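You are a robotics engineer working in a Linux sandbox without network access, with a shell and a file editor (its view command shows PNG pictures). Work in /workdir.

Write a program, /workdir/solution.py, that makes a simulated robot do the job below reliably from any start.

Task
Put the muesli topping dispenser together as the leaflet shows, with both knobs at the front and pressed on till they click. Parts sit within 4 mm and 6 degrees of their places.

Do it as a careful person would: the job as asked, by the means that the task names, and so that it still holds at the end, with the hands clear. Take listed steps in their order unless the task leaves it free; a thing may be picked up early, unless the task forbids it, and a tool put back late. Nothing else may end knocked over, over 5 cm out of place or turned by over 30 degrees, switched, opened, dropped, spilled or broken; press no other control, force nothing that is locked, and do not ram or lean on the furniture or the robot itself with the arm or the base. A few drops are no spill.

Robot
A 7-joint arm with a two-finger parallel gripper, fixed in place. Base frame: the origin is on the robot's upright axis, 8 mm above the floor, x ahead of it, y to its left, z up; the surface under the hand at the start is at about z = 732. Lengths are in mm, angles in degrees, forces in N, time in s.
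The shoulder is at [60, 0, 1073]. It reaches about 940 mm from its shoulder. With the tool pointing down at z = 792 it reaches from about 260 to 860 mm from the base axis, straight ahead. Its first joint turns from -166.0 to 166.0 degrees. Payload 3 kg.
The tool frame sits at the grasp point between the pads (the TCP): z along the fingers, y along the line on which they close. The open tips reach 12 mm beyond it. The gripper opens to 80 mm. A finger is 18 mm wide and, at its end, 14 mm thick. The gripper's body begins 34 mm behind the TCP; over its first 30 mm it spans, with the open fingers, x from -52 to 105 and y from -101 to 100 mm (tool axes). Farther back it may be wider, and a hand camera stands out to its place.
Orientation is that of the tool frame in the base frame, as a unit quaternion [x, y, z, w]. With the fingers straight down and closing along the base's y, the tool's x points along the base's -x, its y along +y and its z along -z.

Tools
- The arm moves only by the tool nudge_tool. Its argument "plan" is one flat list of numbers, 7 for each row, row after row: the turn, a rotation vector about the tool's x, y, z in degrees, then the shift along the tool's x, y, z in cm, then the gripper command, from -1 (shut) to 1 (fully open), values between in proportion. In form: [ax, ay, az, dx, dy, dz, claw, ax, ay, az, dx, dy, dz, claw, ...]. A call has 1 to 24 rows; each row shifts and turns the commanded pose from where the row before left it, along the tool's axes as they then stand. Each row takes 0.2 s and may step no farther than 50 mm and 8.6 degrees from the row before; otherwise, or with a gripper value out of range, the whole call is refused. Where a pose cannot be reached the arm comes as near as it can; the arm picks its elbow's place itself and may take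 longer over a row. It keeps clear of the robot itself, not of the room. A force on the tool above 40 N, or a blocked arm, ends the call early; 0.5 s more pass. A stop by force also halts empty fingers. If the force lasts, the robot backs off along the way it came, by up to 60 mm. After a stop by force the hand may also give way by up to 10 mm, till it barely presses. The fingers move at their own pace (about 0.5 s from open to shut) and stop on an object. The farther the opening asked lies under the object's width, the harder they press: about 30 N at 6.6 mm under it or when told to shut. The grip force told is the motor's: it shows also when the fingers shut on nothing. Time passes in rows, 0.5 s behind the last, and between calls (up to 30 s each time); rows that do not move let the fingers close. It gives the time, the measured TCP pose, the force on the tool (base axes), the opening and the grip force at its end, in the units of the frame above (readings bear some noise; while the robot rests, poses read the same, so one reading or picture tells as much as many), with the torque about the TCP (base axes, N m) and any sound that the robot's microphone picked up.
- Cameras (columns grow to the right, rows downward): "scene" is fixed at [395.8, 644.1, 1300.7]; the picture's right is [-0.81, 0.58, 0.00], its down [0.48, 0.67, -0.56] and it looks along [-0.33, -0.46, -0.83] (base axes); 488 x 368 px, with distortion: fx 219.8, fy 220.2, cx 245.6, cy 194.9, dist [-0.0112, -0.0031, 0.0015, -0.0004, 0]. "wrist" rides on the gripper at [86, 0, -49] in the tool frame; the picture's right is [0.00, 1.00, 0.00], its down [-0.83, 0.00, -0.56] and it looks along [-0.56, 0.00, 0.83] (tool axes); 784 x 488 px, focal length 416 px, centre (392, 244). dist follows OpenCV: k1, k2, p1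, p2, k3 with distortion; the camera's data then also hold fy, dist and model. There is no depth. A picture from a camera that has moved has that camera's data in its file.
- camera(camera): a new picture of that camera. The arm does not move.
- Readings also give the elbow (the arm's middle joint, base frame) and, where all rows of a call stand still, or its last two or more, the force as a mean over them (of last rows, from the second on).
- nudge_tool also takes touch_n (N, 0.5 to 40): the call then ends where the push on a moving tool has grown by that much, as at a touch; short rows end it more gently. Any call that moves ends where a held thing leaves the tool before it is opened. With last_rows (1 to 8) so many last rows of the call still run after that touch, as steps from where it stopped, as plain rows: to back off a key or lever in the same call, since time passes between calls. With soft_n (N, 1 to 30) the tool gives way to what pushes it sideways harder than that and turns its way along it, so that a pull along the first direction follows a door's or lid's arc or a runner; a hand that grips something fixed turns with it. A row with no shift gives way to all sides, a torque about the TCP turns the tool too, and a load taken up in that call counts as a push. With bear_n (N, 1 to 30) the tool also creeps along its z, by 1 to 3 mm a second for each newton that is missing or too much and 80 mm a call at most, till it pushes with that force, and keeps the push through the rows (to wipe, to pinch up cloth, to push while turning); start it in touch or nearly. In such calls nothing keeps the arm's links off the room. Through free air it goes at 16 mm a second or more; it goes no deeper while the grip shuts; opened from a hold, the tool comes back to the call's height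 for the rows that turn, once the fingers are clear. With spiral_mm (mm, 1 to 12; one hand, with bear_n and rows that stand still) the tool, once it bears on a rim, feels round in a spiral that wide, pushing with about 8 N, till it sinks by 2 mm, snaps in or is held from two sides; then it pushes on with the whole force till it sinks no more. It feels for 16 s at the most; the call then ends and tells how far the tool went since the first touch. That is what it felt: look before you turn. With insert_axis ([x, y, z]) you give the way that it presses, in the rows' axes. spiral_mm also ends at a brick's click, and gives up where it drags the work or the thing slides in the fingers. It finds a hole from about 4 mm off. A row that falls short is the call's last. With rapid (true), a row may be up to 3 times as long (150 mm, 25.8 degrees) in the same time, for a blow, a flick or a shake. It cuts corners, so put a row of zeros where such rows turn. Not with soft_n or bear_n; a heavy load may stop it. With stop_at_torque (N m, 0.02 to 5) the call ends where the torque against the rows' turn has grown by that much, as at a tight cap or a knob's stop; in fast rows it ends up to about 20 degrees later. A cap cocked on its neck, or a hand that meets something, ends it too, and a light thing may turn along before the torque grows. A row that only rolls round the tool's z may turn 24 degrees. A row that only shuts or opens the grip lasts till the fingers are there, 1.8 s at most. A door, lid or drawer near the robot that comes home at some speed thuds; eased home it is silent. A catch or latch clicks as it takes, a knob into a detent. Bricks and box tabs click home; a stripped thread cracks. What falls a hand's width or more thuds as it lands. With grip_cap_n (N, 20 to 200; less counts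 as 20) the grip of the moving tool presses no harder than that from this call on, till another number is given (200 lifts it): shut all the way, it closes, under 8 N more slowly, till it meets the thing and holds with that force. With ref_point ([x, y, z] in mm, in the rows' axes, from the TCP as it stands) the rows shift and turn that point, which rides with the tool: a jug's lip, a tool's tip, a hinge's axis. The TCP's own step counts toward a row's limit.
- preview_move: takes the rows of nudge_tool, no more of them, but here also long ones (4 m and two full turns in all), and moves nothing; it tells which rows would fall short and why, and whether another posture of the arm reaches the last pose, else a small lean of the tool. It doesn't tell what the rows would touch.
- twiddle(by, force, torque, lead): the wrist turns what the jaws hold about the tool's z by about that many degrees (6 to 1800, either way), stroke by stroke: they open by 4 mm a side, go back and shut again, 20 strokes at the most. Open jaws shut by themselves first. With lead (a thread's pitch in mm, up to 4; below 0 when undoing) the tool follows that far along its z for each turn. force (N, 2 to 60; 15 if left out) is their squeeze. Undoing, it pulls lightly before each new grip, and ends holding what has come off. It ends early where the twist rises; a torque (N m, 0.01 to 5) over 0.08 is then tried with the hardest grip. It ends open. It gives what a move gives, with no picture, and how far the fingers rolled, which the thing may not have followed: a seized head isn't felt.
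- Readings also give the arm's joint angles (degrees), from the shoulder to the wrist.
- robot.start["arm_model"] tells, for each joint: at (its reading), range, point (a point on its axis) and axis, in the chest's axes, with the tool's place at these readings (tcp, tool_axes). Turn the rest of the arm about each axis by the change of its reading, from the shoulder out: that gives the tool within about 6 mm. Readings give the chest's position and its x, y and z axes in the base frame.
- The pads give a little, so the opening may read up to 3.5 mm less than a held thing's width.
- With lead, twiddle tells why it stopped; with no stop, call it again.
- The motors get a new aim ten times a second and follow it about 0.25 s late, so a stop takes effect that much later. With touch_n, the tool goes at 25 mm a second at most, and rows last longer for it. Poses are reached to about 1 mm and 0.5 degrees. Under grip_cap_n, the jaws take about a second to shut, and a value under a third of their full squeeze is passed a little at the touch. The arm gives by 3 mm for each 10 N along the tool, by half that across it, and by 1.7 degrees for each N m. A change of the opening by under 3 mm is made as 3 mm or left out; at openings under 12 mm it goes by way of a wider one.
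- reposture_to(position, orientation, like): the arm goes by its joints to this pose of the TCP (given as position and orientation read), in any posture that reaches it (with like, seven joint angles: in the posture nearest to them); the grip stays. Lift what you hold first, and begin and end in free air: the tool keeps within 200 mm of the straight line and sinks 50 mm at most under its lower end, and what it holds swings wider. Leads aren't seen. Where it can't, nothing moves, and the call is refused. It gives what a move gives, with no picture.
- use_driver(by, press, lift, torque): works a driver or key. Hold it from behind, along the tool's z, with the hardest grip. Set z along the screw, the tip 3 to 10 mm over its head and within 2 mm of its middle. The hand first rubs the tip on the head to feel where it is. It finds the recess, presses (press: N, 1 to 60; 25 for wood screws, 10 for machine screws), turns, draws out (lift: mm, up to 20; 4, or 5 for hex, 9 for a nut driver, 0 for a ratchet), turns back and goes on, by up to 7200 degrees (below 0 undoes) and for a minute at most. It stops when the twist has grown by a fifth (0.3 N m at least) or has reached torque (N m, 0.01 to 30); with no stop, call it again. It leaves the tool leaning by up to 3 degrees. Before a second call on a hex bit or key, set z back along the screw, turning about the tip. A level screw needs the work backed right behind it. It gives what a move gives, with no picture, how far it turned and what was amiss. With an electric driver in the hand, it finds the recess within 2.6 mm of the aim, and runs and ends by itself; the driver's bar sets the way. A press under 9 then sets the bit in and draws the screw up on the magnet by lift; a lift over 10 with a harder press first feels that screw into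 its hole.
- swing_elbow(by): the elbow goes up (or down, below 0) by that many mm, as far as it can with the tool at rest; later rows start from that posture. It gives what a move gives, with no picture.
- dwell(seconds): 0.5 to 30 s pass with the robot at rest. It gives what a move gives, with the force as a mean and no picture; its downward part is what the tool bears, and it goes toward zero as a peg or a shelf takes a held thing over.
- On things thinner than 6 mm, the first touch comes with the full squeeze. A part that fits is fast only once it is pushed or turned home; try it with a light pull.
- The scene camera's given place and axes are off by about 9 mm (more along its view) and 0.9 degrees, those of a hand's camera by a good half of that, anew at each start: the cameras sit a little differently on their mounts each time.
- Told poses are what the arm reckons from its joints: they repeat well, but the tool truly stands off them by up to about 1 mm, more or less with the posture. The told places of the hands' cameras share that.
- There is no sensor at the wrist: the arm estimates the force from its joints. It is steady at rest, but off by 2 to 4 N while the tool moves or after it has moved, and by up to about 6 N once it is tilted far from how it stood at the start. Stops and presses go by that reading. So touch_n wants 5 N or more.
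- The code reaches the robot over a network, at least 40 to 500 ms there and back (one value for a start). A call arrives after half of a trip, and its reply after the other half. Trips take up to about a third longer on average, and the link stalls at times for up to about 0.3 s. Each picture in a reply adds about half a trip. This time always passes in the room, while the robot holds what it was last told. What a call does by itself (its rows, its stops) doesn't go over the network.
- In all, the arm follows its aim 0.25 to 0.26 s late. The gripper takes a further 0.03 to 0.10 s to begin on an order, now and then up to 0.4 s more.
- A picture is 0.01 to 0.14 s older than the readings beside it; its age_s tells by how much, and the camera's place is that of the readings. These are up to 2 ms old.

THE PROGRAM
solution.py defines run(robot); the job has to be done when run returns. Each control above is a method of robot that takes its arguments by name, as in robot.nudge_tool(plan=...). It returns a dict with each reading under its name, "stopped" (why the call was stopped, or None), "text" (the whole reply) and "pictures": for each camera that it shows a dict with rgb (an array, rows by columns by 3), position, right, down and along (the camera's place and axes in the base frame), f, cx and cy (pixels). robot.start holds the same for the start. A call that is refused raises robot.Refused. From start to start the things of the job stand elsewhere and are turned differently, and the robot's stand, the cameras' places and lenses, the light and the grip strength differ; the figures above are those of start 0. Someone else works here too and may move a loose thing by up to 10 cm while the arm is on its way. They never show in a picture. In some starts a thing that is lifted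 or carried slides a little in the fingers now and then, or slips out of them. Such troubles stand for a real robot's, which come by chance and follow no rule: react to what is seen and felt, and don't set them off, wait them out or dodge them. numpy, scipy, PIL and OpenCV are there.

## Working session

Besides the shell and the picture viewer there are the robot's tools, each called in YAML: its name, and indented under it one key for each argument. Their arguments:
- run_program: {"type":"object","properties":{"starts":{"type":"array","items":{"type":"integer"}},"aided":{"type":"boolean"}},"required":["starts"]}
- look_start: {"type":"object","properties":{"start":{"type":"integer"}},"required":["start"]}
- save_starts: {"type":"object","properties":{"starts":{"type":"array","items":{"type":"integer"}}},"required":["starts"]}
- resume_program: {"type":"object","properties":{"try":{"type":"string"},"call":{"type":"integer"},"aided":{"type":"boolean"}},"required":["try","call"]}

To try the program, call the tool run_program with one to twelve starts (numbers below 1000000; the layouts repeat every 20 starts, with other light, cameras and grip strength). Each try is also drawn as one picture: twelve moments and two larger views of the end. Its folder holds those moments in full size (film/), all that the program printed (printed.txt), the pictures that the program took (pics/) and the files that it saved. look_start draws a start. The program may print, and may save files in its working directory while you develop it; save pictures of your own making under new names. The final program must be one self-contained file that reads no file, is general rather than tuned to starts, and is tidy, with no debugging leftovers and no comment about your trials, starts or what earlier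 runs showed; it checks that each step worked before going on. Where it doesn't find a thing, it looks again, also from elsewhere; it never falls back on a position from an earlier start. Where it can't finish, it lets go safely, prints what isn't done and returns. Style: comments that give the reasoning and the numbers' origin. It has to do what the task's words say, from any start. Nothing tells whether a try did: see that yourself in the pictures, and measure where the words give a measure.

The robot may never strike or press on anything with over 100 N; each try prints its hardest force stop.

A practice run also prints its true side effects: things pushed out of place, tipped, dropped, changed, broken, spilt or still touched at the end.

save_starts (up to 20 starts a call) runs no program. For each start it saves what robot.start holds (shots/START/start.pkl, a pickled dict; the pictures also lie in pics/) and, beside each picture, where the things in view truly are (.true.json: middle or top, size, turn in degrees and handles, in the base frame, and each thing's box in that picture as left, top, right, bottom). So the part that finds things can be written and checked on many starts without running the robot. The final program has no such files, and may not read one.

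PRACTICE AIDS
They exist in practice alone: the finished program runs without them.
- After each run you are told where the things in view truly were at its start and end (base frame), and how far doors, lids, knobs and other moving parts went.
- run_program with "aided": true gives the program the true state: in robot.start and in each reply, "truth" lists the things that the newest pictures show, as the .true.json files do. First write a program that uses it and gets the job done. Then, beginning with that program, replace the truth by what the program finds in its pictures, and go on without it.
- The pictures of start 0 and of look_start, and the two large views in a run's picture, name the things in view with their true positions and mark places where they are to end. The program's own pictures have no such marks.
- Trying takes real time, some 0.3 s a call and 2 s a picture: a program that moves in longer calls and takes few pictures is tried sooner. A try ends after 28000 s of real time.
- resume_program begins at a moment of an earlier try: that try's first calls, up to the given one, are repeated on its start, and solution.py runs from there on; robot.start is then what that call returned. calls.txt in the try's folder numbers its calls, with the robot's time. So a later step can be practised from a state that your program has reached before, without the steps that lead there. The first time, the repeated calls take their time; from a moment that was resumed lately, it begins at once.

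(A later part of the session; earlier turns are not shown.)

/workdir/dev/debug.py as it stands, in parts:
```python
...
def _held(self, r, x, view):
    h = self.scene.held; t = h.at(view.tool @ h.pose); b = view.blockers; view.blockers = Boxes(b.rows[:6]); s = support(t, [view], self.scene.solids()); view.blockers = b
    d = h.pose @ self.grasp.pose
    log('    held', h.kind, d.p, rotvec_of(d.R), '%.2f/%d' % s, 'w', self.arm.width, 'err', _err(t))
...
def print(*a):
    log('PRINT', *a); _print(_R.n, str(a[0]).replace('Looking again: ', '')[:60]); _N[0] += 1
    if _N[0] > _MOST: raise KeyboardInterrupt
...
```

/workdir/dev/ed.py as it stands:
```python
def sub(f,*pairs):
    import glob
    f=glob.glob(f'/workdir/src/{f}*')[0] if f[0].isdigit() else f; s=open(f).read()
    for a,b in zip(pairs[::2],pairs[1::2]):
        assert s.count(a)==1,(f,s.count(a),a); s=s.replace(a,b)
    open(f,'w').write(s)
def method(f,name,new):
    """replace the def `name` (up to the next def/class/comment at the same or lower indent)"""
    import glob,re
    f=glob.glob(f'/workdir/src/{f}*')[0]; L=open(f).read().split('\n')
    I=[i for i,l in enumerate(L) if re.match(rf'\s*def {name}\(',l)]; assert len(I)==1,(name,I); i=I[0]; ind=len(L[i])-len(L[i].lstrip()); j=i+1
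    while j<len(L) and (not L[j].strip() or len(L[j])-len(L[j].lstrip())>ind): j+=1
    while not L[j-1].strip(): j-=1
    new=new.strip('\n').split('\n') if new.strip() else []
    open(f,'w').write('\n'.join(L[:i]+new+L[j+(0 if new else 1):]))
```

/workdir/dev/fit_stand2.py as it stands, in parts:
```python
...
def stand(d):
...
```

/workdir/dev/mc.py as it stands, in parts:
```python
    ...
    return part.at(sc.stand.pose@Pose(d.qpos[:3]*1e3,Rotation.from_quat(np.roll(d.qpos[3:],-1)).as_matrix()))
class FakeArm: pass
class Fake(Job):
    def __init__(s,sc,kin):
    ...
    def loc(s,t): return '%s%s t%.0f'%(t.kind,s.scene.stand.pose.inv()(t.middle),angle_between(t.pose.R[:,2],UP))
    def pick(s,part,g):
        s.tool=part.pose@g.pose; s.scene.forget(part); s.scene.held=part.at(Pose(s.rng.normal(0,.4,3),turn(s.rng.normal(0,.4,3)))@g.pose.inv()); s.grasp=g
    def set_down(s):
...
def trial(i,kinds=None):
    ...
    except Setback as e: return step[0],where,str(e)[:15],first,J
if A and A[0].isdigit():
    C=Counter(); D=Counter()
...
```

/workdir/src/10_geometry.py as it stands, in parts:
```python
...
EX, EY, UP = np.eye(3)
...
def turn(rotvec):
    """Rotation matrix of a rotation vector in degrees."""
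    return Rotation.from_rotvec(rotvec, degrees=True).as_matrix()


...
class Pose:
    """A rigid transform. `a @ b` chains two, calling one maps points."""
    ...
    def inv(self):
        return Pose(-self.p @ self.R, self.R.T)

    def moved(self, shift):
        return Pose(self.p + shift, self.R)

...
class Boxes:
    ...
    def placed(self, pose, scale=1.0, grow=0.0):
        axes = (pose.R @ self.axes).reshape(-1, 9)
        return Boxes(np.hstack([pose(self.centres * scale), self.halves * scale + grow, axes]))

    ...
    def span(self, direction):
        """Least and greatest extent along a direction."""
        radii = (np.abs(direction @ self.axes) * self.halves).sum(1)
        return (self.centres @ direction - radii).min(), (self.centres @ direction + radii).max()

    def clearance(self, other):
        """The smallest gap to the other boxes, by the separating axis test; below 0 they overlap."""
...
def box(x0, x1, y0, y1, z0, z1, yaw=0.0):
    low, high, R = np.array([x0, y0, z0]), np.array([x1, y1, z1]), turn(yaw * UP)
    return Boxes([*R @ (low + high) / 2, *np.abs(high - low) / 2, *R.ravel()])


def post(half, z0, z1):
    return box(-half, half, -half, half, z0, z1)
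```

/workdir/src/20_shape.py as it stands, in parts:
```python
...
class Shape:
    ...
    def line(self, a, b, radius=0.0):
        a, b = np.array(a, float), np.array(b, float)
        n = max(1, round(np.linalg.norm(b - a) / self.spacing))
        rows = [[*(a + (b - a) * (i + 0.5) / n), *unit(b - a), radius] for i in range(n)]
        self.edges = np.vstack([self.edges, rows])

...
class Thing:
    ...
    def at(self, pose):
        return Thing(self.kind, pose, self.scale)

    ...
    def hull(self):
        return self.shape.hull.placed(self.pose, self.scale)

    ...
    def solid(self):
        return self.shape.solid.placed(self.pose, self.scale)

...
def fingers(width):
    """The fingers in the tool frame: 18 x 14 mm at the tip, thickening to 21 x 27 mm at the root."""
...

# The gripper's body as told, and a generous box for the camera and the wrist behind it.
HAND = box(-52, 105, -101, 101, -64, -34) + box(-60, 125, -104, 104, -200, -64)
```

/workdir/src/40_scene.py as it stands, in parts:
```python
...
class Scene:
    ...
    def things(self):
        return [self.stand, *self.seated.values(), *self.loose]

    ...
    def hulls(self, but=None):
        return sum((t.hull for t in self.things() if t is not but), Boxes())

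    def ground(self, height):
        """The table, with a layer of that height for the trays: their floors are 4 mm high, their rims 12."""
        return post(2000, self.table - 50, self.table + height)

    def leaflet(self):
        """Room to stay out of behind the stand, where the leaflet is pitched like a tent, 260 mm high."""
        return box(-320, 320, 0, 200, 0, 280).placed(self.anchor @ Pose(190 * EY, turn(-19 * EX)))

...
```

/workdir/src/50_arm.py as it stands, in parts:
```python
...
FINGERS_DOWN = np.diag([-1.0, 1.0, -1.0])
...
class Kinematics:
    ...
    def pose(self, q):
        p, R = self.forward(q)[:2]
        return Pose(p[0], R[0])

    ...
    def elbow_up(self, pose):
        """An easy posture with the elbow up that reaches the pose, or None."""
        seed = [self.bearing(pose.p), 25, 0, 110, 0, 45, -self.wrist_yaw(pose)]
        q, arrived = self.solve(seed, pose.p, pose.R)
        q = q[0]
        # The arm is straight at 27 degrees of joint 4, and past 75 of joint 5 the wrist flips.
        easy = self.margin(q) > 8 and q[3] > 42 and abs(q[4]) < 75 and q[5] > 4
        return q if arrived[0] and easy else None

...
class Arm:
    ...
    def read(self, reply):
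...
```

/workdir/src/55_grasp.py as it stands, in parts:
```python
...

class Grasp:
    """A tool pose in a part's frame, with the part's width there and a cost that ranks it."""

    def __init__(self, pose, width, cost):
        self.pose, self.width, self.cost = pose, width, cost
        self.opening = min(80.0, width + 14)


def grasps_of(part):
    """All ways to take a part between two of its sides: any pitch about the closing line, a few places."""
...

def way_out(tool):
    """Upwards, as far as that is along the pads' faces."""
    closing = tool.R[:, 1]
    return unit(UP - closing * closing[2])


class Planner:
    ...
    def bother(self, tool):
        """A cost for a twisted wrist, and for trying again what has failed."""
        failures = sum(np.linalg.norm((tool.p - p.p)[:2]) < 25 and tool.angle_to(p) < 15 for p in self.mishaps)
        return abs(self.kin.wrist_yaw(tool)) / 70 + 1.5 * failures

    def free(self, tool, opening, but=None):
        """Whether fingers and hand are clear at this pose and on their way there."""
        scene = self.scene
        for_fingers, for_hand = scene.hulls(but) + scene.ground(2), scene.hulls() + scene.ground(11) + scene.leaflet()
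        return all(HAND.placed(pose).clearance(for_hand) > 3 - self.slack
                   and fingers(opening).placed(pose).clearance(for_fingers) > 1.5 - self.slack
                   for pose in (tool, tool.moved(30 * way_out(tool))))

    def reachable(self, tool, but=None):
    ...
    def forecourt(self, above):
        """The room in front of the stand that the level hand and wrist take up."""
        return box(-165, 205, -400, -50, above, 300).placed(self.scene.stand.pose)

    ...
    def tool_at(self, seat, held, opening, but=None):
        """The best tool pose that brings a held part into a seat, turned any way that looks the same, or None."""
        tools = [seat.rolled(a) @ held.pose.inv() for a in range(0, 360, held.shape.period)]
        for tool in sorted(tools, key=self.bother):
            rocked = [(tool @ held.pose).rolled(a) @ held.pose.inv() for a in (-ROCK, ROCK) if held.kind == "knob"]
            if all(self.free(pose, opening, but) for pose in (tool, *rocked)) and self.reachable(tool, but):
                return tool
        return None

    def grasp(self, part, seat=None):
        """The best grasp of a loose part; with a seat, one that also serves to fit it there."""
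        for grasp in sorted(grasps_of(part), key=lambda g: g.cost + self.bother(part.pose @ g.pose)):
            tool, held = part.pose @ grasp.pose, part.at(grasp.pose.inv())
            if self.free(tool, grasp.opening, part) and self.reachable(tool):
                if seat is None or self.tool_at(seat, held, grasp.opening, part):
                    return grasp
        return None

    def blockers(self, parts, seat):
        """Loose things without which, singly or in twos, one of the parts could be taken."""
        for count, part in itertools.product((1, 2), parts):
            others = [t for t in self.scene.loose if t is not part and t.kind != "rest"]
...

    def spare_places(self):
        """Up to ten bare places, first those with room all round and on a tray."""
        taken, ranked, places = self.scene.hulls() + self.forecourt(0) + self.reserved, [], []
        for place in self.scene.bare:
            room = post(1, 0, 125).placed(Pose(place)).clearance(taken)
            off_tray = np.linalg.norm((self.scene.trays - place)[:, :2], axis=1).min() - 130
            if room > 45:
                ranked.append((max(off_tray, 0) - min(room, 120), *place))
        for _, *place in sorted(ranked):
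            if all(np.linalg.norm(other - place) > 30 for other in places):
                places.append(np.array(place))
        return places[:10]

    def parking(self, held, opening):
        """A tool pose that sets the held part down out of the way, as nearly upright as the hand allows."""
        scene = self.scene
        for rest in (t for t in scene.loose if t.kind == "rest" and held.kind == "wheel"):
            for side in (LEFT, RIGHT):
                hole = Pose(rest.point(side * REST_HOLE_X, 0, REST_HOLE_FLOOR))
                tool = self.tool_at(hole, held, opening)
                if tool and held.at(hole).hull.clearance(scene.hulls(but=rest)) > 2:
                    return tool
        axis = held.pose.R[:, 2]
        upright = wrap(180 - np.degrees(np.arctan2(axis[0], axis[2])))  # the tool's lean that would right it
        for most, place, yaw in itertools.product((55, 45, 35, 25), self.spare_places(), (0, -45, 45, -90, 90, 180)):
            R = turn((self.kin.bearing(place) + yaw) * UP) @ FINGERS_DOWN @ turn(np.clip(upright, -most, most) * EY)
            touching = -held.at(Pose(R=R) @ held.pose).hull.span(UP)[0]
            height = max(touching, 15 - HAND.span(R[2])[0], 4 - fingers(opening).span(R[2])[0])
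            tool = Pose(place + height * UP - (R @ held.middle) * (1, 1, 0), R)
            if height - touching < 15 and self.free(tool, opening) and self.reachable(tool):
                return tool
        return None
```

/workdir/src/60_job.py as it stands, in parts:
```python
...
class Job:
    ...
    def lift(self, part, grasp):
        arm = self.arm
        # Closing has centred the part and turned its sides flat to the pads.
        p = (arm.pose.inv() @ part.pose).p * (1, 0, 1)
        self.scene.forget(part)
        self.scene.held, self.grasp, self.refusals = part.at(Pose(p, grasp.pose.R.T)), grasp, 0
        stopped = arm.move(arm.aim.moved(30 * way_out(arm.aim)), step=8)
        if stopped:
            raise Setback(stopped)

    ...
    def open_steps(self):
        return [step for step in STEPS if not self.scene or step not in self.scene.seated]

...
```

View /tmp/a.png

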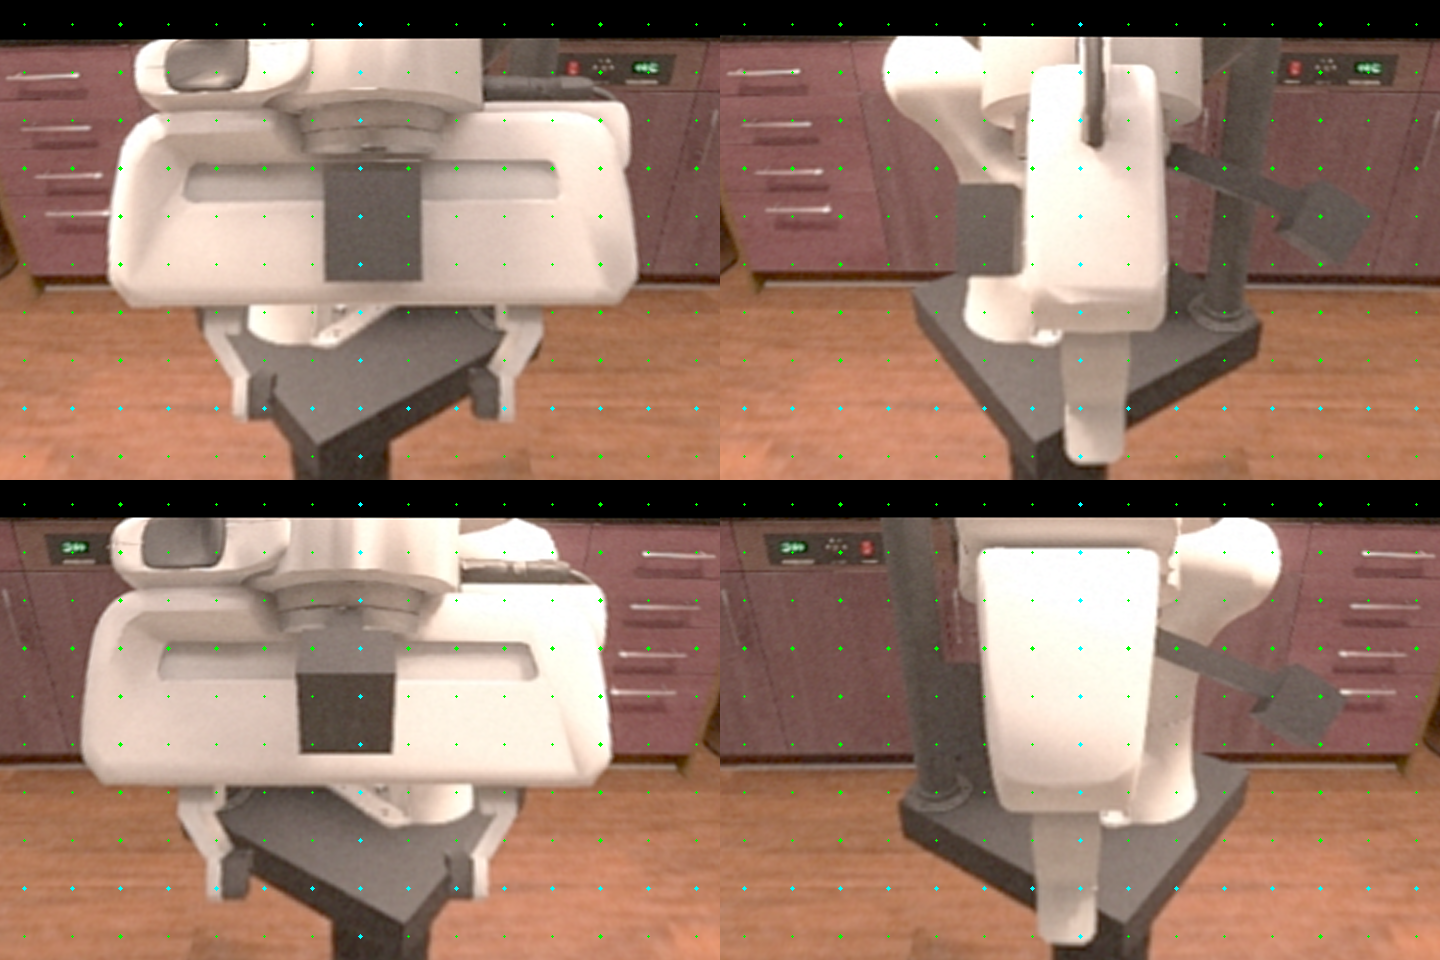

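```bash
cd /workdir && python3 - <<'EOF'
exec(open('dev/ed.py').read())
sub('20','''# The gripper's body as told, and a generous box for the camera and the wrist behind it.
HAND = box(-52, 105, -101, 101, -64, -34) + box(-60, 125, -104, 104, -200, -64)
''','''# The gripper's slim body, the camera and the block opposite it, and the wrist, measured in side views.
HAND = box(-27, 27, -103, 103, -130, -34) + box(-57, 117, -23, 23, -110, -44) + box(-58, 58, -104, 104, -200, -108)
''')
sub('dev/mc.py',"if A and A[0].isdigit():","""def why(J):
    sc,P=J.scene,J.planner; step=J.open_steps()[0]; print([J.loc(t) for t in sc.loose])
    for part in [t for t in sc.loose if t.kind==step[0]]:
        C=Counter()
        for g in grasps_of(part):
            T=part.pose@g.pose; F=fingers(g.opening).placed(T); H=HAND.placed(T)
            C['fground' if F.clearance(sc.ground(2))<1.5 else 'hground' if H.clearance(sc.ground(11))<3 else 'hself' if H.clearance(part.hull)<3 else 'finger' if F.clearance(sc.hulls(part))<1.5 else 'hand' if H.clearance(sc.hulls())<3 else 'leaflet' if H.clearance(sc.leaflet())<3 else 'way' if not P.free(T,g.opening,part) else 'ik' if P.kin.elbow_up(T) is None else 'forearm' if not P.reachable(T) else 'ok']+=1
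        print(J.loc(part),dict(C))
if A and A[0]=='why':
    for i in A[1:]: r=trial(int(i)); print(i,r[:4]); why(r[4])
if A and A[0].isdigit():""")
EOF
export OMP_NUM_THREADS=1; python3 dev/t_park.py 018_start4 021_start10 021_start8 021_start33 | grep bare; (timeout 500 python3 dev/mc.py 0 50 > /tmp/mc1 2>&1 & timeout 500 python3 dev/mc.py 50 100 > /tmp/mc2 2>&1; wait); cat /tmp/mc1 /tmp/mc2 | cut -c1-200; python3 dev/mc.py why $(cat /tmp/mc1 /tmp/mc2 | grep "=> there" | cut -d' ' -f1) | grep -v "^\["
```

```text
11 bare 383 c0.7 park(hopper -339 -13 -> -338 101) c0.0 w0.0 w0.0 k0.0 k0.0 h0.0 h0.0 l1.3 l0.0 1s gate 30.0
11 bare 248 c1.3 c1.7 w0.0 w0.0 k0.0 k0.0 h0.7 h0.0 l1.3 l0.7 2s gate 42.0
11 bare 544 c1.0 c0.7 w0.0 w0.0 k0.0 k0.0 h0.0 h0.0 l1.3 l0.0 1s gate 15.0
11 bare 540 c1.3 c1.3 w0.0 w0.0 k0.7 k0.0 h0.0 h0.0 l1.3 l0.0 1s gate 20.0
1 10 level knob[230. -30.  18.] t90 => there is no way 0  1s
4 1 carry hopper[-126.  -75.   41.] t98 => there is no way 0  1s
7 5 carry lid[108.   8.  19.] t129 => there is no way 0  1s
13 33 carry lid[  7. -13.  98.] t106 => there is no way 0  1s
22 8 lift hopper[-315.   48.   33.] t90 => there is no way 0  3s
28 2 carry hopper[ 17. 153.  28.] t90 => there is no way 0  0s
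34 1 carry chute[-101.  -86.   39.] t90 => there is no way 0  0s
40 4 carry knob[233. -70.  19.] t90 => there is no way 0  1s
[(('chute', 'ok'), 11), (('chute', 'there is no way'), 1), (('hopper', 'ok'), 7), (('hopper', 'there is no way'), 3), (('knob', 'ok'), 8), (('knob', 'there is no way'), 2), (('lid', 'ok'), 12), (('lid
61 10 level knob[ 47. -42.  26.] t90 => endless 11 park knob[-337. -123.  15.] t0; park hopper[ 314. -138.  58.] t0; park knob[-337. -123.  15.] t0 36s
68 2 level knob[ 15. -53.  26.] t90 => endless 11 park knob[-345. -116.  15.] t0; park hopper[ 335. -147.  60.] t0; park knob[-346. -116.  15.] t0 32s
76 3 level knob[122. -35.  10.] t0 => there is no way 0  1s
78 2 carry hopper[-148.  103.   37.] t90 => there is no way 0  0s
84 1 carry hopper[  -580.   -918. -14407.] t90 => floor 0  0s
87 5 carry hopper[-120.   13.   64.] t34 => there is no way 0  0s
90 4 carry hopper[-84. 126.  31.] t93 => there is no way 0  1s
96 3 carry lid[ 89. 107.  14.] t0 => there is no way 0  2s
[(('chute', 'ok'), 10), (('hopper', 'floor'), 1), (('hopper', 'ok'), 10), (('hopper', 'there is no way'), 3), (('knob', 'endless'), 2), (('knob', 'ok'), 7), (('knob', 'there is no way'), 1), (('lid', 
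1 ('knob', 'level', 'there is no way', 'knob[230. -30.  18.] t90')
4 ('hopper', 'carry', 'there is no way', 'hopper[-126.  -75.   41.] t98')
7 ('lid', 'carry', 'there is no way', 'lid[108.   8.  19.] t129')
13 ('lid', 'carry', 'there is no way', 'lid[  7. -13.  98.] t106')
22 ('hopper', 'lift', 'there is no way', 'hopper[-315.   48.   33.] t90')
28 ('hopper', 'carry', 'there is no way', 'hopper[ 17. 153.  28.] t90')
34 ('chute', 'carry', 'there is no way', 'chute[-101.  -86.   39.] t90')
40 ('knob', 'carry', 'there is no way', 'knob[233. -70.  19.] t90')
76 ('knob', 'level', 'there is no way', 'knob[122. -35.  10.] t0')
78 ('hopper', 'carry', 'there is no way', 'hopper[-148.  103.   37.] t90')
87 ('hopper', 'carry', 'there is no way', 'hopper[-120.   13.   64.] t34')
90 ('hopper', 'carry', 'there is no way', 'hopper[-84. 126.  31.] t93')
96 ('lid', 'carry', 'there is no way', 'lid[ 89. 107.  14.] t0')
```

```bash
cd /workdir && export OMP_NUM_THREADS=1; python3 - <<'EOF'
exec(open('dev/ed.py').read())
sub('dev/mc.py',"class FakeArm: pass","class FakeArm: pass\nScene.lose=lambda s,t: None","; print([J.loc(t) for t in sc.loose])","",
"""    for i in A[1:]: r=trial(int(i)); print(i,r[:4]); why(r[4])
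""","""    ims=[]
    for i in A[1:]:
        r=trial(int(i.split(':')[0]),i.split(':')[1:]); print(i,end=' '); why(r[4]); sc=r[4].scene; im=np.full((230,480,3),255,np.uint8); cv2.putText(im,i,(3,14),0,.5,(0,0,0))
        for t in sc.things():
            B=t.hull.placed(sc.stand.pose.inv())
            for c,h,a in zip(B.centres,B.halves,B.axes):
                P=(c+(np.array(list(itertools.product((-1,1),repeat=3)))*h)@a.T)[:,:2]*(.55,-.55)+(240,115)
                cv2.polylines(im,[cv2.convexHull(P.astype(np.int32))],True,(255,0,0) if t in sc.loose and t.kind==r[0] else (0,0,0))
        ims.append(im)
    ims+=[0*im]*(-len(ims)%3); Image.fromarray(np.vstack([np.hstack(ims[k:k+3]) for k in range(0,len(ims),3)])).save('/tmp/a.png')
""")
EOF
python3 dev/mc.py why 1 4 7 13 22 28 34 40 76 78 87 90 96 61
```

```text
1 knob[230. -30.  18.] t90 {'hground': 16, 'fground': 38, 'finger': 34}
4 hopper[-126.  -75.   41.] t98 {'hground': 16, 'fground': 20, 'hself': 52, 'finger': 18, 'hand': 3, 'ik': 11}
7 lid[108.   8.  19.] t129 {'fground': 226, 'hground': 13, 'finger': 12, 'hand': 19}
13 lid[  7. -13.  98.] t106 {'finger': 90, 'hself': 90}
22 hopper[-315.   48.   33.] t90 {'hground': 36, 'hself': 60, 'ik': 32, 'leaflet': 4}
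28 hopper[ 17. 153.  28.] t90 {'hground': 24, 'fground': 40, 'hself': 26, 'leaflet': 16, 'hand': 26}
34 chute[-101.  -86.   39.] t90 {}
40 knob[233. -70.  19.] t90 {'hground': 24, 'fground': 22, 'finger': 42}
76 knob[122. -35.  10.] t0 {'fground': 516, 'hand': 4, 'finger': 8}
78 hopper[-148.  103.   37.] t90 {}
87 hopper[-120.   13.   64.] t34 {'finger': 51, 'hground': 11, 'fground': 8, 'hself': 50}
90 hopper[-84. 126.  31.] t93 {'hground': 22, 'fground': 18, 'hself': 38, 'finger': 18, 'leaflet': 19, 'hand': 5}
96 lid[ 89. 107.  14.] t0 {'hground': 192, 'hand': 274, 'leaflet': 58, 'forearm': 4, 'fground': 132}
61 knob[ 47. -42.  26.] t90 {'hground': 30, 'finger': 53, 'hand': 5}
knob[-337. -123.   15.] t0 {'hground': 48, 'fground': 324, 'ik': 30, 'ok': 123, 'hand': 2, 'forearm': 1}
```

View /tmp/a.png

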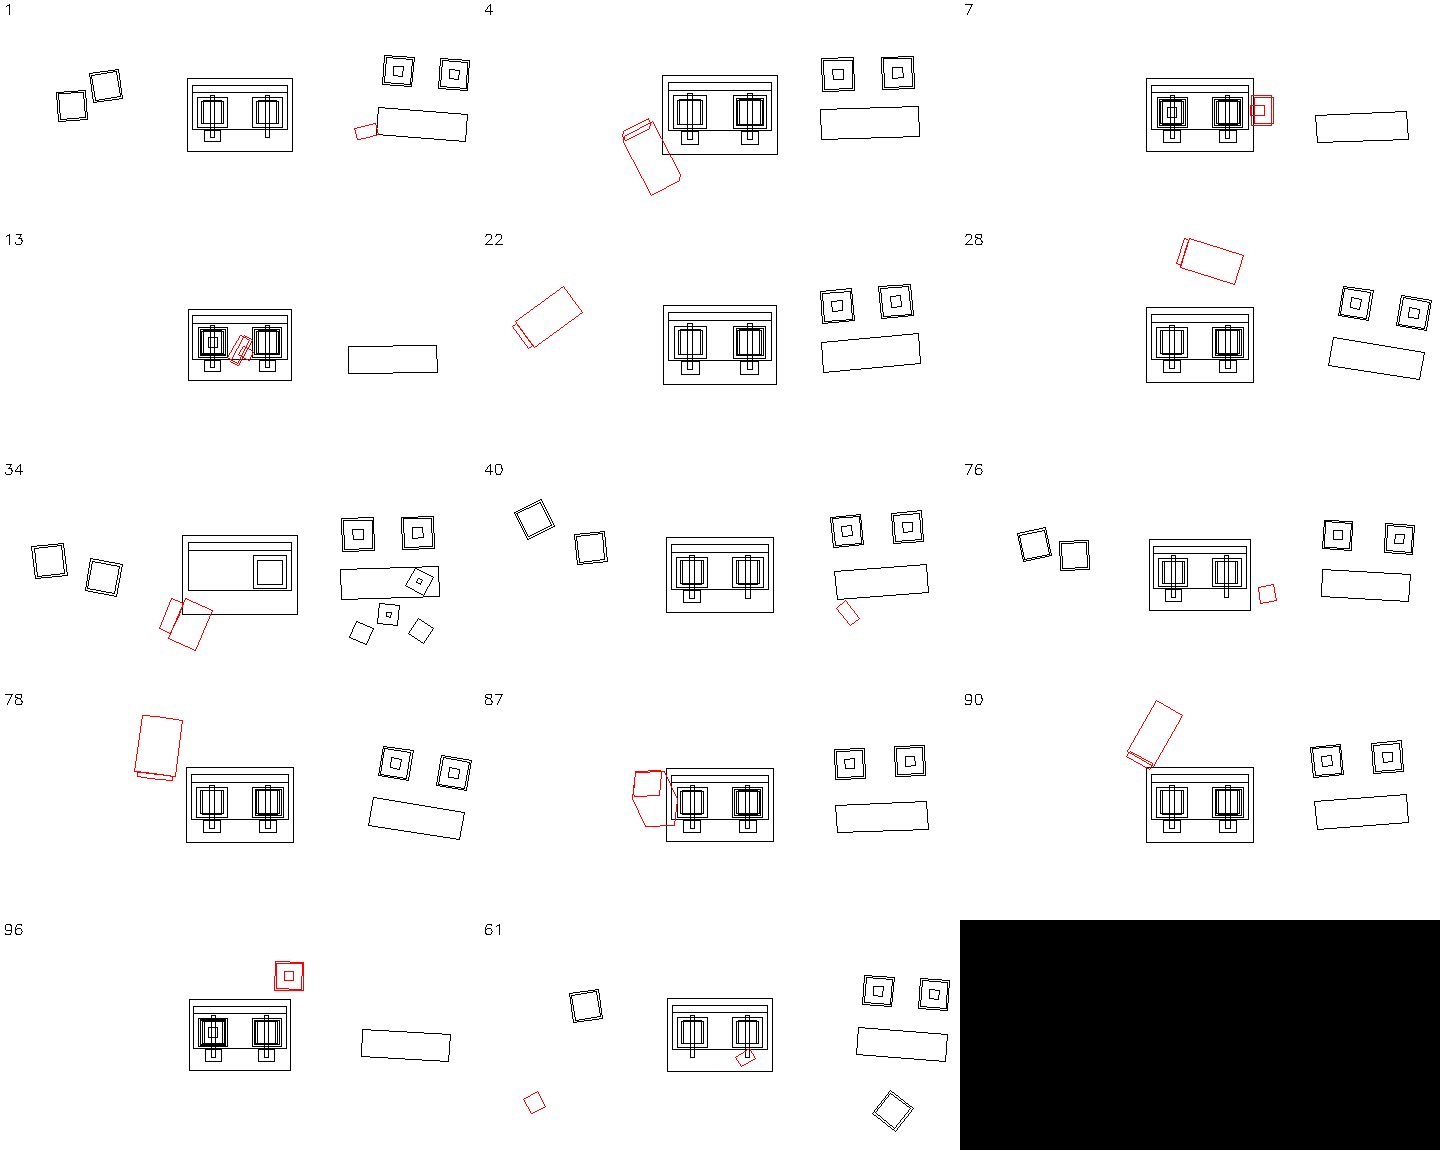

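```bash
cd /workdir && export OMP_NUM_THREADS=1; python3 - <<'EOF'
exec(open('dev/ed.py').read())
s=open('src/55_grasp.py').read(); i=s.index('\n\nclass Grasp'); j=s.index('def way_out')
s=s[:i]+'''# Where a part can be taken, best first: its width there, the turns of the closing line about the
# part's axis (None: along that axis), and places of the TCP as (sideways, height). The tips reach
# 12 mm past the TCP, which limits the depth on shaft, knob and button.
HOLDS = {"chute": [(56, (90, 270), [(0, 66), (0, 71), (14, 66), (-14, 66), (18, 34), (-18, 34), (0, 28)]),
                   (56, (0, 180), [(18, 67), (-18, 67), (18, 34), (-18, 34)]),  # beside the slots
                   (38, (0, 90, 180, 270), [(0, 8)])],  # the spout
         "wheel": [(8, range(0, 360, 15), [(0, 76), (4, 73), (-4, 73)]),
                   (34.4, range(0, 360, 60), [(3, 44), (-3, 44), (3, 20), (-3, 20)])],  # the paddles
         "knob": [(30, range(0, 360, 30), [(0, 17), (6, 14), (-6, 14), (0, 4)]),
                  (22, [None], [(0, 11), (7, 11), (-7, 11)])],
         "hopper": [(56, range(0, 360, 90), [(0, 102), *itertools.product((18, -18), (104, 60, 22)), (0, 20)])],
         "lid": [(18, range(0, 360, 15), [(0, 26), (0, 30)]),
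                 (56, range(0, 360, 90), [(0, 6), (0, 14), (18, 8), (-18, 8)])]}
SKEWS = (0 * UP, 20 * UP, -20 * UP, 15 * EX, -15 * EX)


class Grasp:
    """A way to take a part, with the part's width there and a cost that ranks it.

    `grip` is the tool's pose in the part's frame once the fingers are shut. Where room is short
    they come down at `pose`, askew to that, and closing turns the part straight.
    """

    def __init__(self, grip, skew, width, cost):
        self.grip, self.pose, self.width = grip, grip @ Pose(R=turn(skew)), width
        self.cost = cost + 12 * skew.any()
        self.opening = min(80.0, width + 14 + 8 * skew.any())


def grasps_of(part, skews):
    """All grasps from above that lean by 50 degrees at most, at any pitch about the closing line."""
    for row, (width, yaws, places) in enumerate(HOLDS[part.kind]):
        for yaw, pitch in itertools.product(yaws, range(-180, 180, 10)):
            sides = turn(90 * EX if yaw is None else yaw * UP)
            R = sides @ FINGERS_DOWN @ turn(pitch * EY)
            _, closing, along = (part.pose.R @ R)[2]
            for (rank, (x, z)), skew in itertools.product(enumerate(places), skews if along < -0.63 else ()):
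                grip = Pose((x * sides[:, 0] + z * UP) * part.scale, R)
                cost = (12 if yaw is None else abs(pitch) / 15) + rank / 3 + row + 5 * abs(closing)
                yield Grasp(grip, skew, width * part.scale, cost)


'''+s[j:]
open('src/55_grasp.py','w').write(s)
method('55','free','''
    def obstacles(self, but=None):
        """What the fingers, and what the hand, must not touch. Fingertips may go as low as the part lies."""
        scene = self.scene
        floor = min(2, but.solid.span(UP)[0] - scene.table) if but else 2
        return scene.hulls(but) + scene.ground(floor), scene.hulls() + scene.ground(11) + scene.leaflet()

    def free(self, tool, opening, obstacles=None):
        """Whether fingers and hand are clear at this pose and on their way there."""
        checks = list(zip((fingers(opening), HAND), obstacles or self.obstacles(), (1.5, 3)))
        return all(boxes.placed(tool.moved(height * way_out(tool))).clearance(others) > margin - self.slack
                   for height in (0, 30, 70) for boxes, others, margin in checks)
''')
method('55','grasp','''
    def grasp(self, part, seat=None):
        """The best grasp of a loose part; with a seat, one that also serves to fit it there."""
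        obstacles = self.obstacles(but=part)
        grasps = grasps_of(part, SKEWS[:1] if seat else SKEWS)
        for grasp in sorted(grasps, key=lambda g: g.cost + self.bother(part.pose @ g.pose)):
            tool, held = part.pose @ grasp.pose, part.at(grasp.grip.inv())
            if self.free(tool, grasp.opening, obstacles) and self.reachable(tool):
                if seat is None or self.tool_at(seat, held, grasp.opening, part):
                    return grasp
        return None
''')
sub('55',"all(self.free(pose, opening, but) for pose in (tool, *rocked))","all(self.free(pose, opening, obstacles) for pose in (tool, *rocked))",
"        for tool in sorted(tools, key=self.bother):","        obstacles = self.obstacles(but)\n        for tool in sorted(tools, key=self.bother):",
"self.spare_places()","self.spare_places(held)")
method('55','spare_places','''
    def spare_places(self, part):
        """Up to ten bare places, best those on a tray where no tall thing stands within the hand's span of a low one."""
        scene, ranked, places = self.scene, [], []
        taken = scene.hulls() + self.forecourt(0) + self.reserved
        for place in scene.bare:
            if post(1, 0, 125).placed(Pose(place)).clearance(taken) > 45:
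                others = [(np.linalg.norm((t.middle - place)[:2]), t.shape.height + part.shape.height) for t in scene.things()]
                crowding = sum(max(0, 60 + heights / 2 - distance) for distance, heights in others)
                off_tray = max(0, np.linalg.norm((scene.trays - place)[:, :2], axis=1).min() - 130)
                stretch = max(0, np.linalg.norm((place - self.kin.shoulder)[:2]) - 600)
                ranked.append((crowding + off_tray + stretch / 4, *place))
        for _, *place in sorted(ranked):
            if all(np.linalg.norm(other - place) > 30 for other in places):
                places.append(np.array(place))
        return places[:10]
''')
sub('50','q[3] > 42','q[3] > 36')
sub('60','Pose(p, grasp.pose.R.T)','Pose(p, grasp.grip.R.T)','''        p = (arm.pose.inv() @ part.pose).p * (1, 0, 1)
''','''        p = (grasp.grip.inv().p + (arm.pose.inv() @ part.pose @ grasp.pose).p * (1, 0, 1))
''')
sub('60','p = (grasp.grip.inv().p + (arm.pose.inv() @ part.pose @ grasp.pose).p * (1, 0, 1))','p = grasp.grip.inv().p + (arm.pose.inv() @ part.pose @ grasp.pose).p * (1, 0, 1)')
sub('dev/mc.py','@g.pose.inv()','@g.grip.inv()','grasps_of(part)','grasps_of(part,SKEWS)','P.free(T,g.opening,part)','P.free(T,g.opening,P.obstacles(part))')
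sub('dev/debug.py','h.pose @ self.grasp.pose','h.pose @ self.grasp.grip')
EOF
python3 dev/t_park.py 018_start4 021_start10 021_start8 021_start33 | grep bare; (timeout 550 python3 dev/mc.py 0 100 > /tmp/mc1 2>&1 & timeout 550 python3 dev/mc.py 100 200 > /tmp/mc2 2>&1; wait); cat /tmp/mc1 /tmp/mc2 | cut -c1-300
```

```text
11 bare 383 c0.7 park(hopper -339 -13 -> -374 -127) c0.0 w0.0 w0.0 k0.0 k0.0 h0.0 h0.0 l1.3 l0.0 1s gate 30.0
11 bare 248 c1.3 c1.7 w0.0 w0.0 k0.0 k0.0 h0.0 h0.0 l1.3 l0.7 2s gate 42.0
11 bare 544 c1.0 c0.7 w0.0 w0.0 k0.0 k0.0 h0.0 h0.0 l1.3 l0.0 1s gate 15.0
11 bare 540 c1.3 c1.3 w0.0 w0.0 k0.7 k0.0 h0.0 h0.0 l1.3 l0.0 1s gate 20.0
7 5 carry lid[108.   8.  19.] t129 => there is no way 0  1s
13 33 carry lid[  7. -13.  98.] t106 => there is no way 0  2s
28 2 carry hopper[ 17. 153.  28.] t90 => there is no way 0  1s
54 1 carry wheel[339. -70.  22.] t90 => there is no way 1 park wheel[  579.  -900. -27242.] t151 8s
61 10 level knob[ 47. -42.  26.] t90 => endless 11 park knob[-337. -123.  15.] t0; park hopper[ 255. -132.  58.] t0; park knob[-337. -123.  15.] t0 33s
68 2 level knob[ 15. -53.  26.] t90 => endless 11 park knob[ 252. -132.  15.] t0; park knob[ 252. -132.  15.] t0; park knob[ 252. -132.  15.] t0 33s
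84 1 carry hopper[  -580.   -918. -14407.] t90 => floor 0  0s
96 3 carry lid[ 89. 107.  14.] t0 => there is no way 0  2s
[(('chute', 'ok'), 22), (('hopper', 'floor'), 1), (('hopper', 'ok'), 22), (('hopper', 'there is no way'), 1), (('knob', 'endless'), 2), (('knob', 'ok'), 18), (('lid', 'ok'), 23), (('lid', 'there is no way'), 3), (('wheel', 'ok'), 7), (('wheel', 'there is no way'), 1)] [(0, 66), (1, 29), (2, 3), (11,
109 34 level knob[ 88. -61.  27.] t90 => there is no way 0  2s
112 8 carry chute[-132.  -38.   37.] t81 => there is no way 1 park chute[  123. -1058. -25695.] t32 2s
118 2 level wheel[214.  10.  19.] t90 => there is no way 0  4s
119 34 level knob[-12. -64.  27.] t90 => endless 11 park lid[-292. -131.  19.] t0; park knob[ 263. -153.  15.] t0; park knob[ 263. -153.  15.] t0 42s
140 4 carry hopper[   -82.   -913. -19182.] t78 => floor 0  1s
143 33 carry lid[105.   3.  19.] t127 => there is no way 0  2s
150 4 level knob[ 51. -98.  11.] t180 => there is no way 0  2s
158 2 level knob[ 42. -23.  22.] t0 => there is no way 0  1s
172 8 level wheel[123.  10.  18.] t90 => there is no way 0  2s
174 1 level wheel[ 55.  -3. 110.] t105 => ok 7 park wheel[-332. -139.  22.] t90; park wheel[-326. -139.  22.] t90; park wheel[-326. -139.  22.] t90 14s
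176 3 lift wheel[277. -56.  19.] t90 => there is no way 0  7s
[(('chute', 'ok'), 13), (('chute', 'there is no way'), 1), (('hopper', 'floor'), 1), (('hopper', 'ok'), 18), (('knob', 'endless'), 1), (('knob', 'ok'), 23), (('knob', 'there is no way'), 3), (('lid', 'ok'), 16), (('lid', 'there is no way'), 1), (('wheel', 'ok'), 20), (('wheel', 'there is no way'), 3
```

```bash
cd /workdir && ls && wc -l src/*.py && cat build.sh && cat dev/debug.py && cat dev/brief.sh
```

```text
__pycache__
build.sh
dev
pics
runs
shots
solution.py
src
start0
  119 src/10_geometry.py
  221 src/20_shape.py
  256 src/30_vision.py
  245 src/40_scene.py
  229 src/50_arm.py
  194 src/55_grasp.py
  430 src/60_job.py
 1694 total
#!/bin/bash
cd /workdir; cat src/*.py "$@" > solution.py; python3 -m py_compile solution.py && wc -l solution.py


# ================= development harness (never part of the final file)
import json, traceback
np.set_printoptions(suppress=True, precision=1, linewidth=220)
_LOG = []
_J = [None]
_KIND = {'dispenser stand': 'stand', 'cream chute': 'chute', 'green paddle wheel': 'wheel', 'black knob': 'knob', 'clear hopper': 'hopper', 'hopper lid': 'lid', 'wheel rest': 'rest'}
def log(*a):
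    with open('log.txt', 'a') as f: f.write('%3d ' % _R.n + ' '.join(('%.2f' % x) if isinstance(x, float) else str(x) for x in a) + '\n')
class _Rob:
    n = 0; truth = []; meta = []
    def __getattr__(self, k):
        v = getattr(self.r, k)
        if k in ('start', 'Refused'): return v
        def f(**kw):
            try: o = v(**kw)
            except self.r.Refused as e: log('REFUSED', k, str(e)[:150]); raise
            self.n += 1
            if self.n > 800: raise KeyboardInterrupt
            if k == 'camera':
                self.truth = o.get('truth') or []; self.meta.append(dict(n=self.n, truth=self.truth, p=_J[0].arm.pose.p.tolist(), R=_J[0].arm.pose.R.tolist(), width=_J[0].arm.width))
            if o.get('stopped'): log('STOP', k, o['stopped'], np.array(o['wrist_force']))
            if o.get('heard'): log('HEARD', o['heard'])
            if k == 'nudge_tool' and getattr(_J[0], 'pressing', None) is not None:
                S = _J[0].scene.stand.pose; log('   press', S.inv()(o['position']), (np.array(o['wrist_force']) - _J[0].pressing) @ S.R, o['width'])
            return o
        return f
_R = _Rob()
def _err(t):
    c = [t.middle - x['centre'] for x in _R.truth if _KIND.get(x['name']) == t.kind]
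    return min(c, key=np.linalg.norm) if c else ''
def _loc(t):
    sc = _J[0].scene
    return '%s@%s t%.0f y%.0f' % (t.kind, sc.stand.pose.inv()(t.middle) if t is not sc.stand else t.middle, angle_between(t.pose.R[:, 2], UP), heading(t.pose.R[:, 0]))
def _wrap(cls, name, pre=None, post=None):
    f = getattr(cls, name)
    def g(self, *a, **k):
        x = pre(self, *a, **k) if pre else None
        r = f(self, *a, **k)
        if post: post(self, r, x, *a, **k)
        return r
    setattr(cls, name, g)
def _follow(self, r, before, t, views, older=()):
    if r != r: return
    s = support(t, views, self.solids(but=t))
    log('    follow', r >= STILL_THERE, _loc(t), '%.2f/%d' % s, 'moved %.1f' % np.linalg.norm(t.middle - before), 'err', _err(t))
_wrap(Scene, 'follow', lambda s, t, *v: t.middle, _follow)
_wrap(Scene, 'lose', lambda s, t: log('LOSE', _loc(t), 'err', _err(t)))
def _search(s, r, before, views, *a):
    for t in s.things():
        if t not in before: log('  found', 'loose' if t in s.loose else 'SEATED', _loc(t), '%.2f/%d' % support(t, views, s.solids(but=t)), 'err', _err(t))
    log('  missing', {k: s.missing(k) for k in KIT if s.missing(k)}, 'bare', len(s.bare))
_wrap(Scene, 'search', lambda s, *a: s.things(), _search)
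_sw = greenness
def greenness(t, v, o):
    r = _sw(t, v, o)
    if r == r: log('    green', r >= STILL_THERE, _loc(t), float(r), 'err', _err(t))
    return r
def _held(self, r, x, view):
    h = self.scene.held; t = h.at(view.tool @ h.pose); b = view.blockers; view.blockers = Boxes(b.rows[:6]); s = support(t, [view], self.scene.solids()); view.blockers = b
    d = h.pose @ self.grasp.grip
    log('    held', h.kind, d.p, rotvec_of(d.R), '%.2f/%d' % s, 'w', self.arm.width, 'err', _err(t))
_wrap(Job, 'measure_held', None, _held)
def _look(self, view, x):
    m = _R.meta[-1]; m['mount'] = [self.mount.p.tolist(), self.mount.R.tolist()]; sc = self.scene
    if sc: m['things'] = [[t.kind, t.pose.p.tolist(), t.pose.R.tolist(), t.scale] for t in sc.things() + ([sc.held.at(view.tool @ sc.held.pose)] if sc.held else [])]; m['held'] = bool(sc.held)
_wrap(Job, 'look', None, _look)
_wrap(Job, 'pick', lambda s, t, g: log('PICK', _loc(t), 'cost %.1f' % g.cost, g.pose.p, 'tilt %.0f' % angle_between((t.pose @ g.pose).R[:, 2], -UP), 'wy %.0f' % s.arm.kin.wrist_yaw(t.pose @ g.pose)))
_wrap(Job, 'install', lambda s, st: log('INSTALL', st))
_wrap(Job, 'set_down', lambda s, *a: log('SETDOWN'))
_wrap(Job, 'survey', lambda s, c, **k: log('SURVEY', s.scene.stand.pose.inv()(c)))
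_wrap(Job, 'feel_to', lambda s, *a, **k: s.arm.force, lambda s, r, f, g, **k: log('  feel short', r, s.arm.pose.p - g.p, 'F', s.arm.force - f))
_wrap(Job, 'measure_stand', None, lambda s, r, *a: log('STAND', r, s.scene and _loc(s.scene.stand), s.scene and '%.3f' % s.scene.stand.scale, s.mount.p - TOLD_MOUNT.p))
_wrap(Job, 'press_knob', lambda s, *a: setattr(s, 'pressing', s.arm.force), lambda s, *a: setattr(s, 'pressing', None))
def _fore(s, *a):
    k = s.arm.kin; q = k.elbow_up(s.arm.pose)
    if q is not None: log('  forearm', '%.0f' % k.forearm(s.arm.joints).clearance(s.scene.hulls()), 'planned %.0f' % k.forearm(q).clearance(s.scene.hulls()), s.arm.joints - q)
_wrap(Job, 'lift', _fore)
def _lev(s, *a):
    k = s.arm.kin; P, A = (x[0] for x in k.forward(s.arm.joints)[2:]); I = s.scene.stand.pose.inv()
    log('  level', s.arm.joints, 'margin %.0f' % k.margin(s.arm.joints), 'alpha %.0f' % angle_between(A[5], -UP), 'clr %.0f' % (k.forearm(s.arm.joints).span(UP)[0] - s.scene.table))
_wrap(Job, 'let_go', lambda s: _lev(s) if is_level(s.arm.pose) else None)
_wrap(Arm, 'reposture', None, lambda s, *a: log('  reposture', s.joints))
_run, _print = run, print
_N = [0]
def print(*a):
    log('PRINT', *a); _print(_R.n, str(a[0]).replace('Looking again: ', '')[:60]); _N[0] += 1
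    if _N[0] > _MOST: raise KeyboardInterrupt
_MOST = 6
def run(robot):
    _R.r = robot
    _wrap(Job, '__init__', lambda s, r: _J.__setitem__(0, s))
    try: _run(_R)
    except KeyboardInterrupt: _print('CUT')
    except Exception: log(traceback.format_exc()); _print(traceback.format_exc()[-600:])
    json.dump(_R.meta, open('meta.json', 'w'))
#!/bin/bash
# brief.sh RUN [from to]
for d in /workdir/runs/$1; do echo "== $(basename $d)"; grep -E "feel|INSTALL|PRINT|LOSE|PICK|SETD|found|HEARD|SURVEY|STOP|REFUSED|Error|False|missing" $d/log.txt | awk -v a=${2:-45} -v b=${3:-9999} '$1>=a && $1<=b' | cut -c1-110 | awk '/feel/{printf " [%s]", $4; next} /INSTALL/{printf " I%s", $1; next} /HEARD/{printf " %s", $3; next} /STOP.*as much as/{printf " touch"; next} /PICK/{split($3,k,"@"); match($0,/cost [0-9.]+/); printf " | %s %s%s", $1, k[1], substr($0,RSTART+4,RLENGTH-4); next} {printf "\n%s", $0}'; echo; done
```

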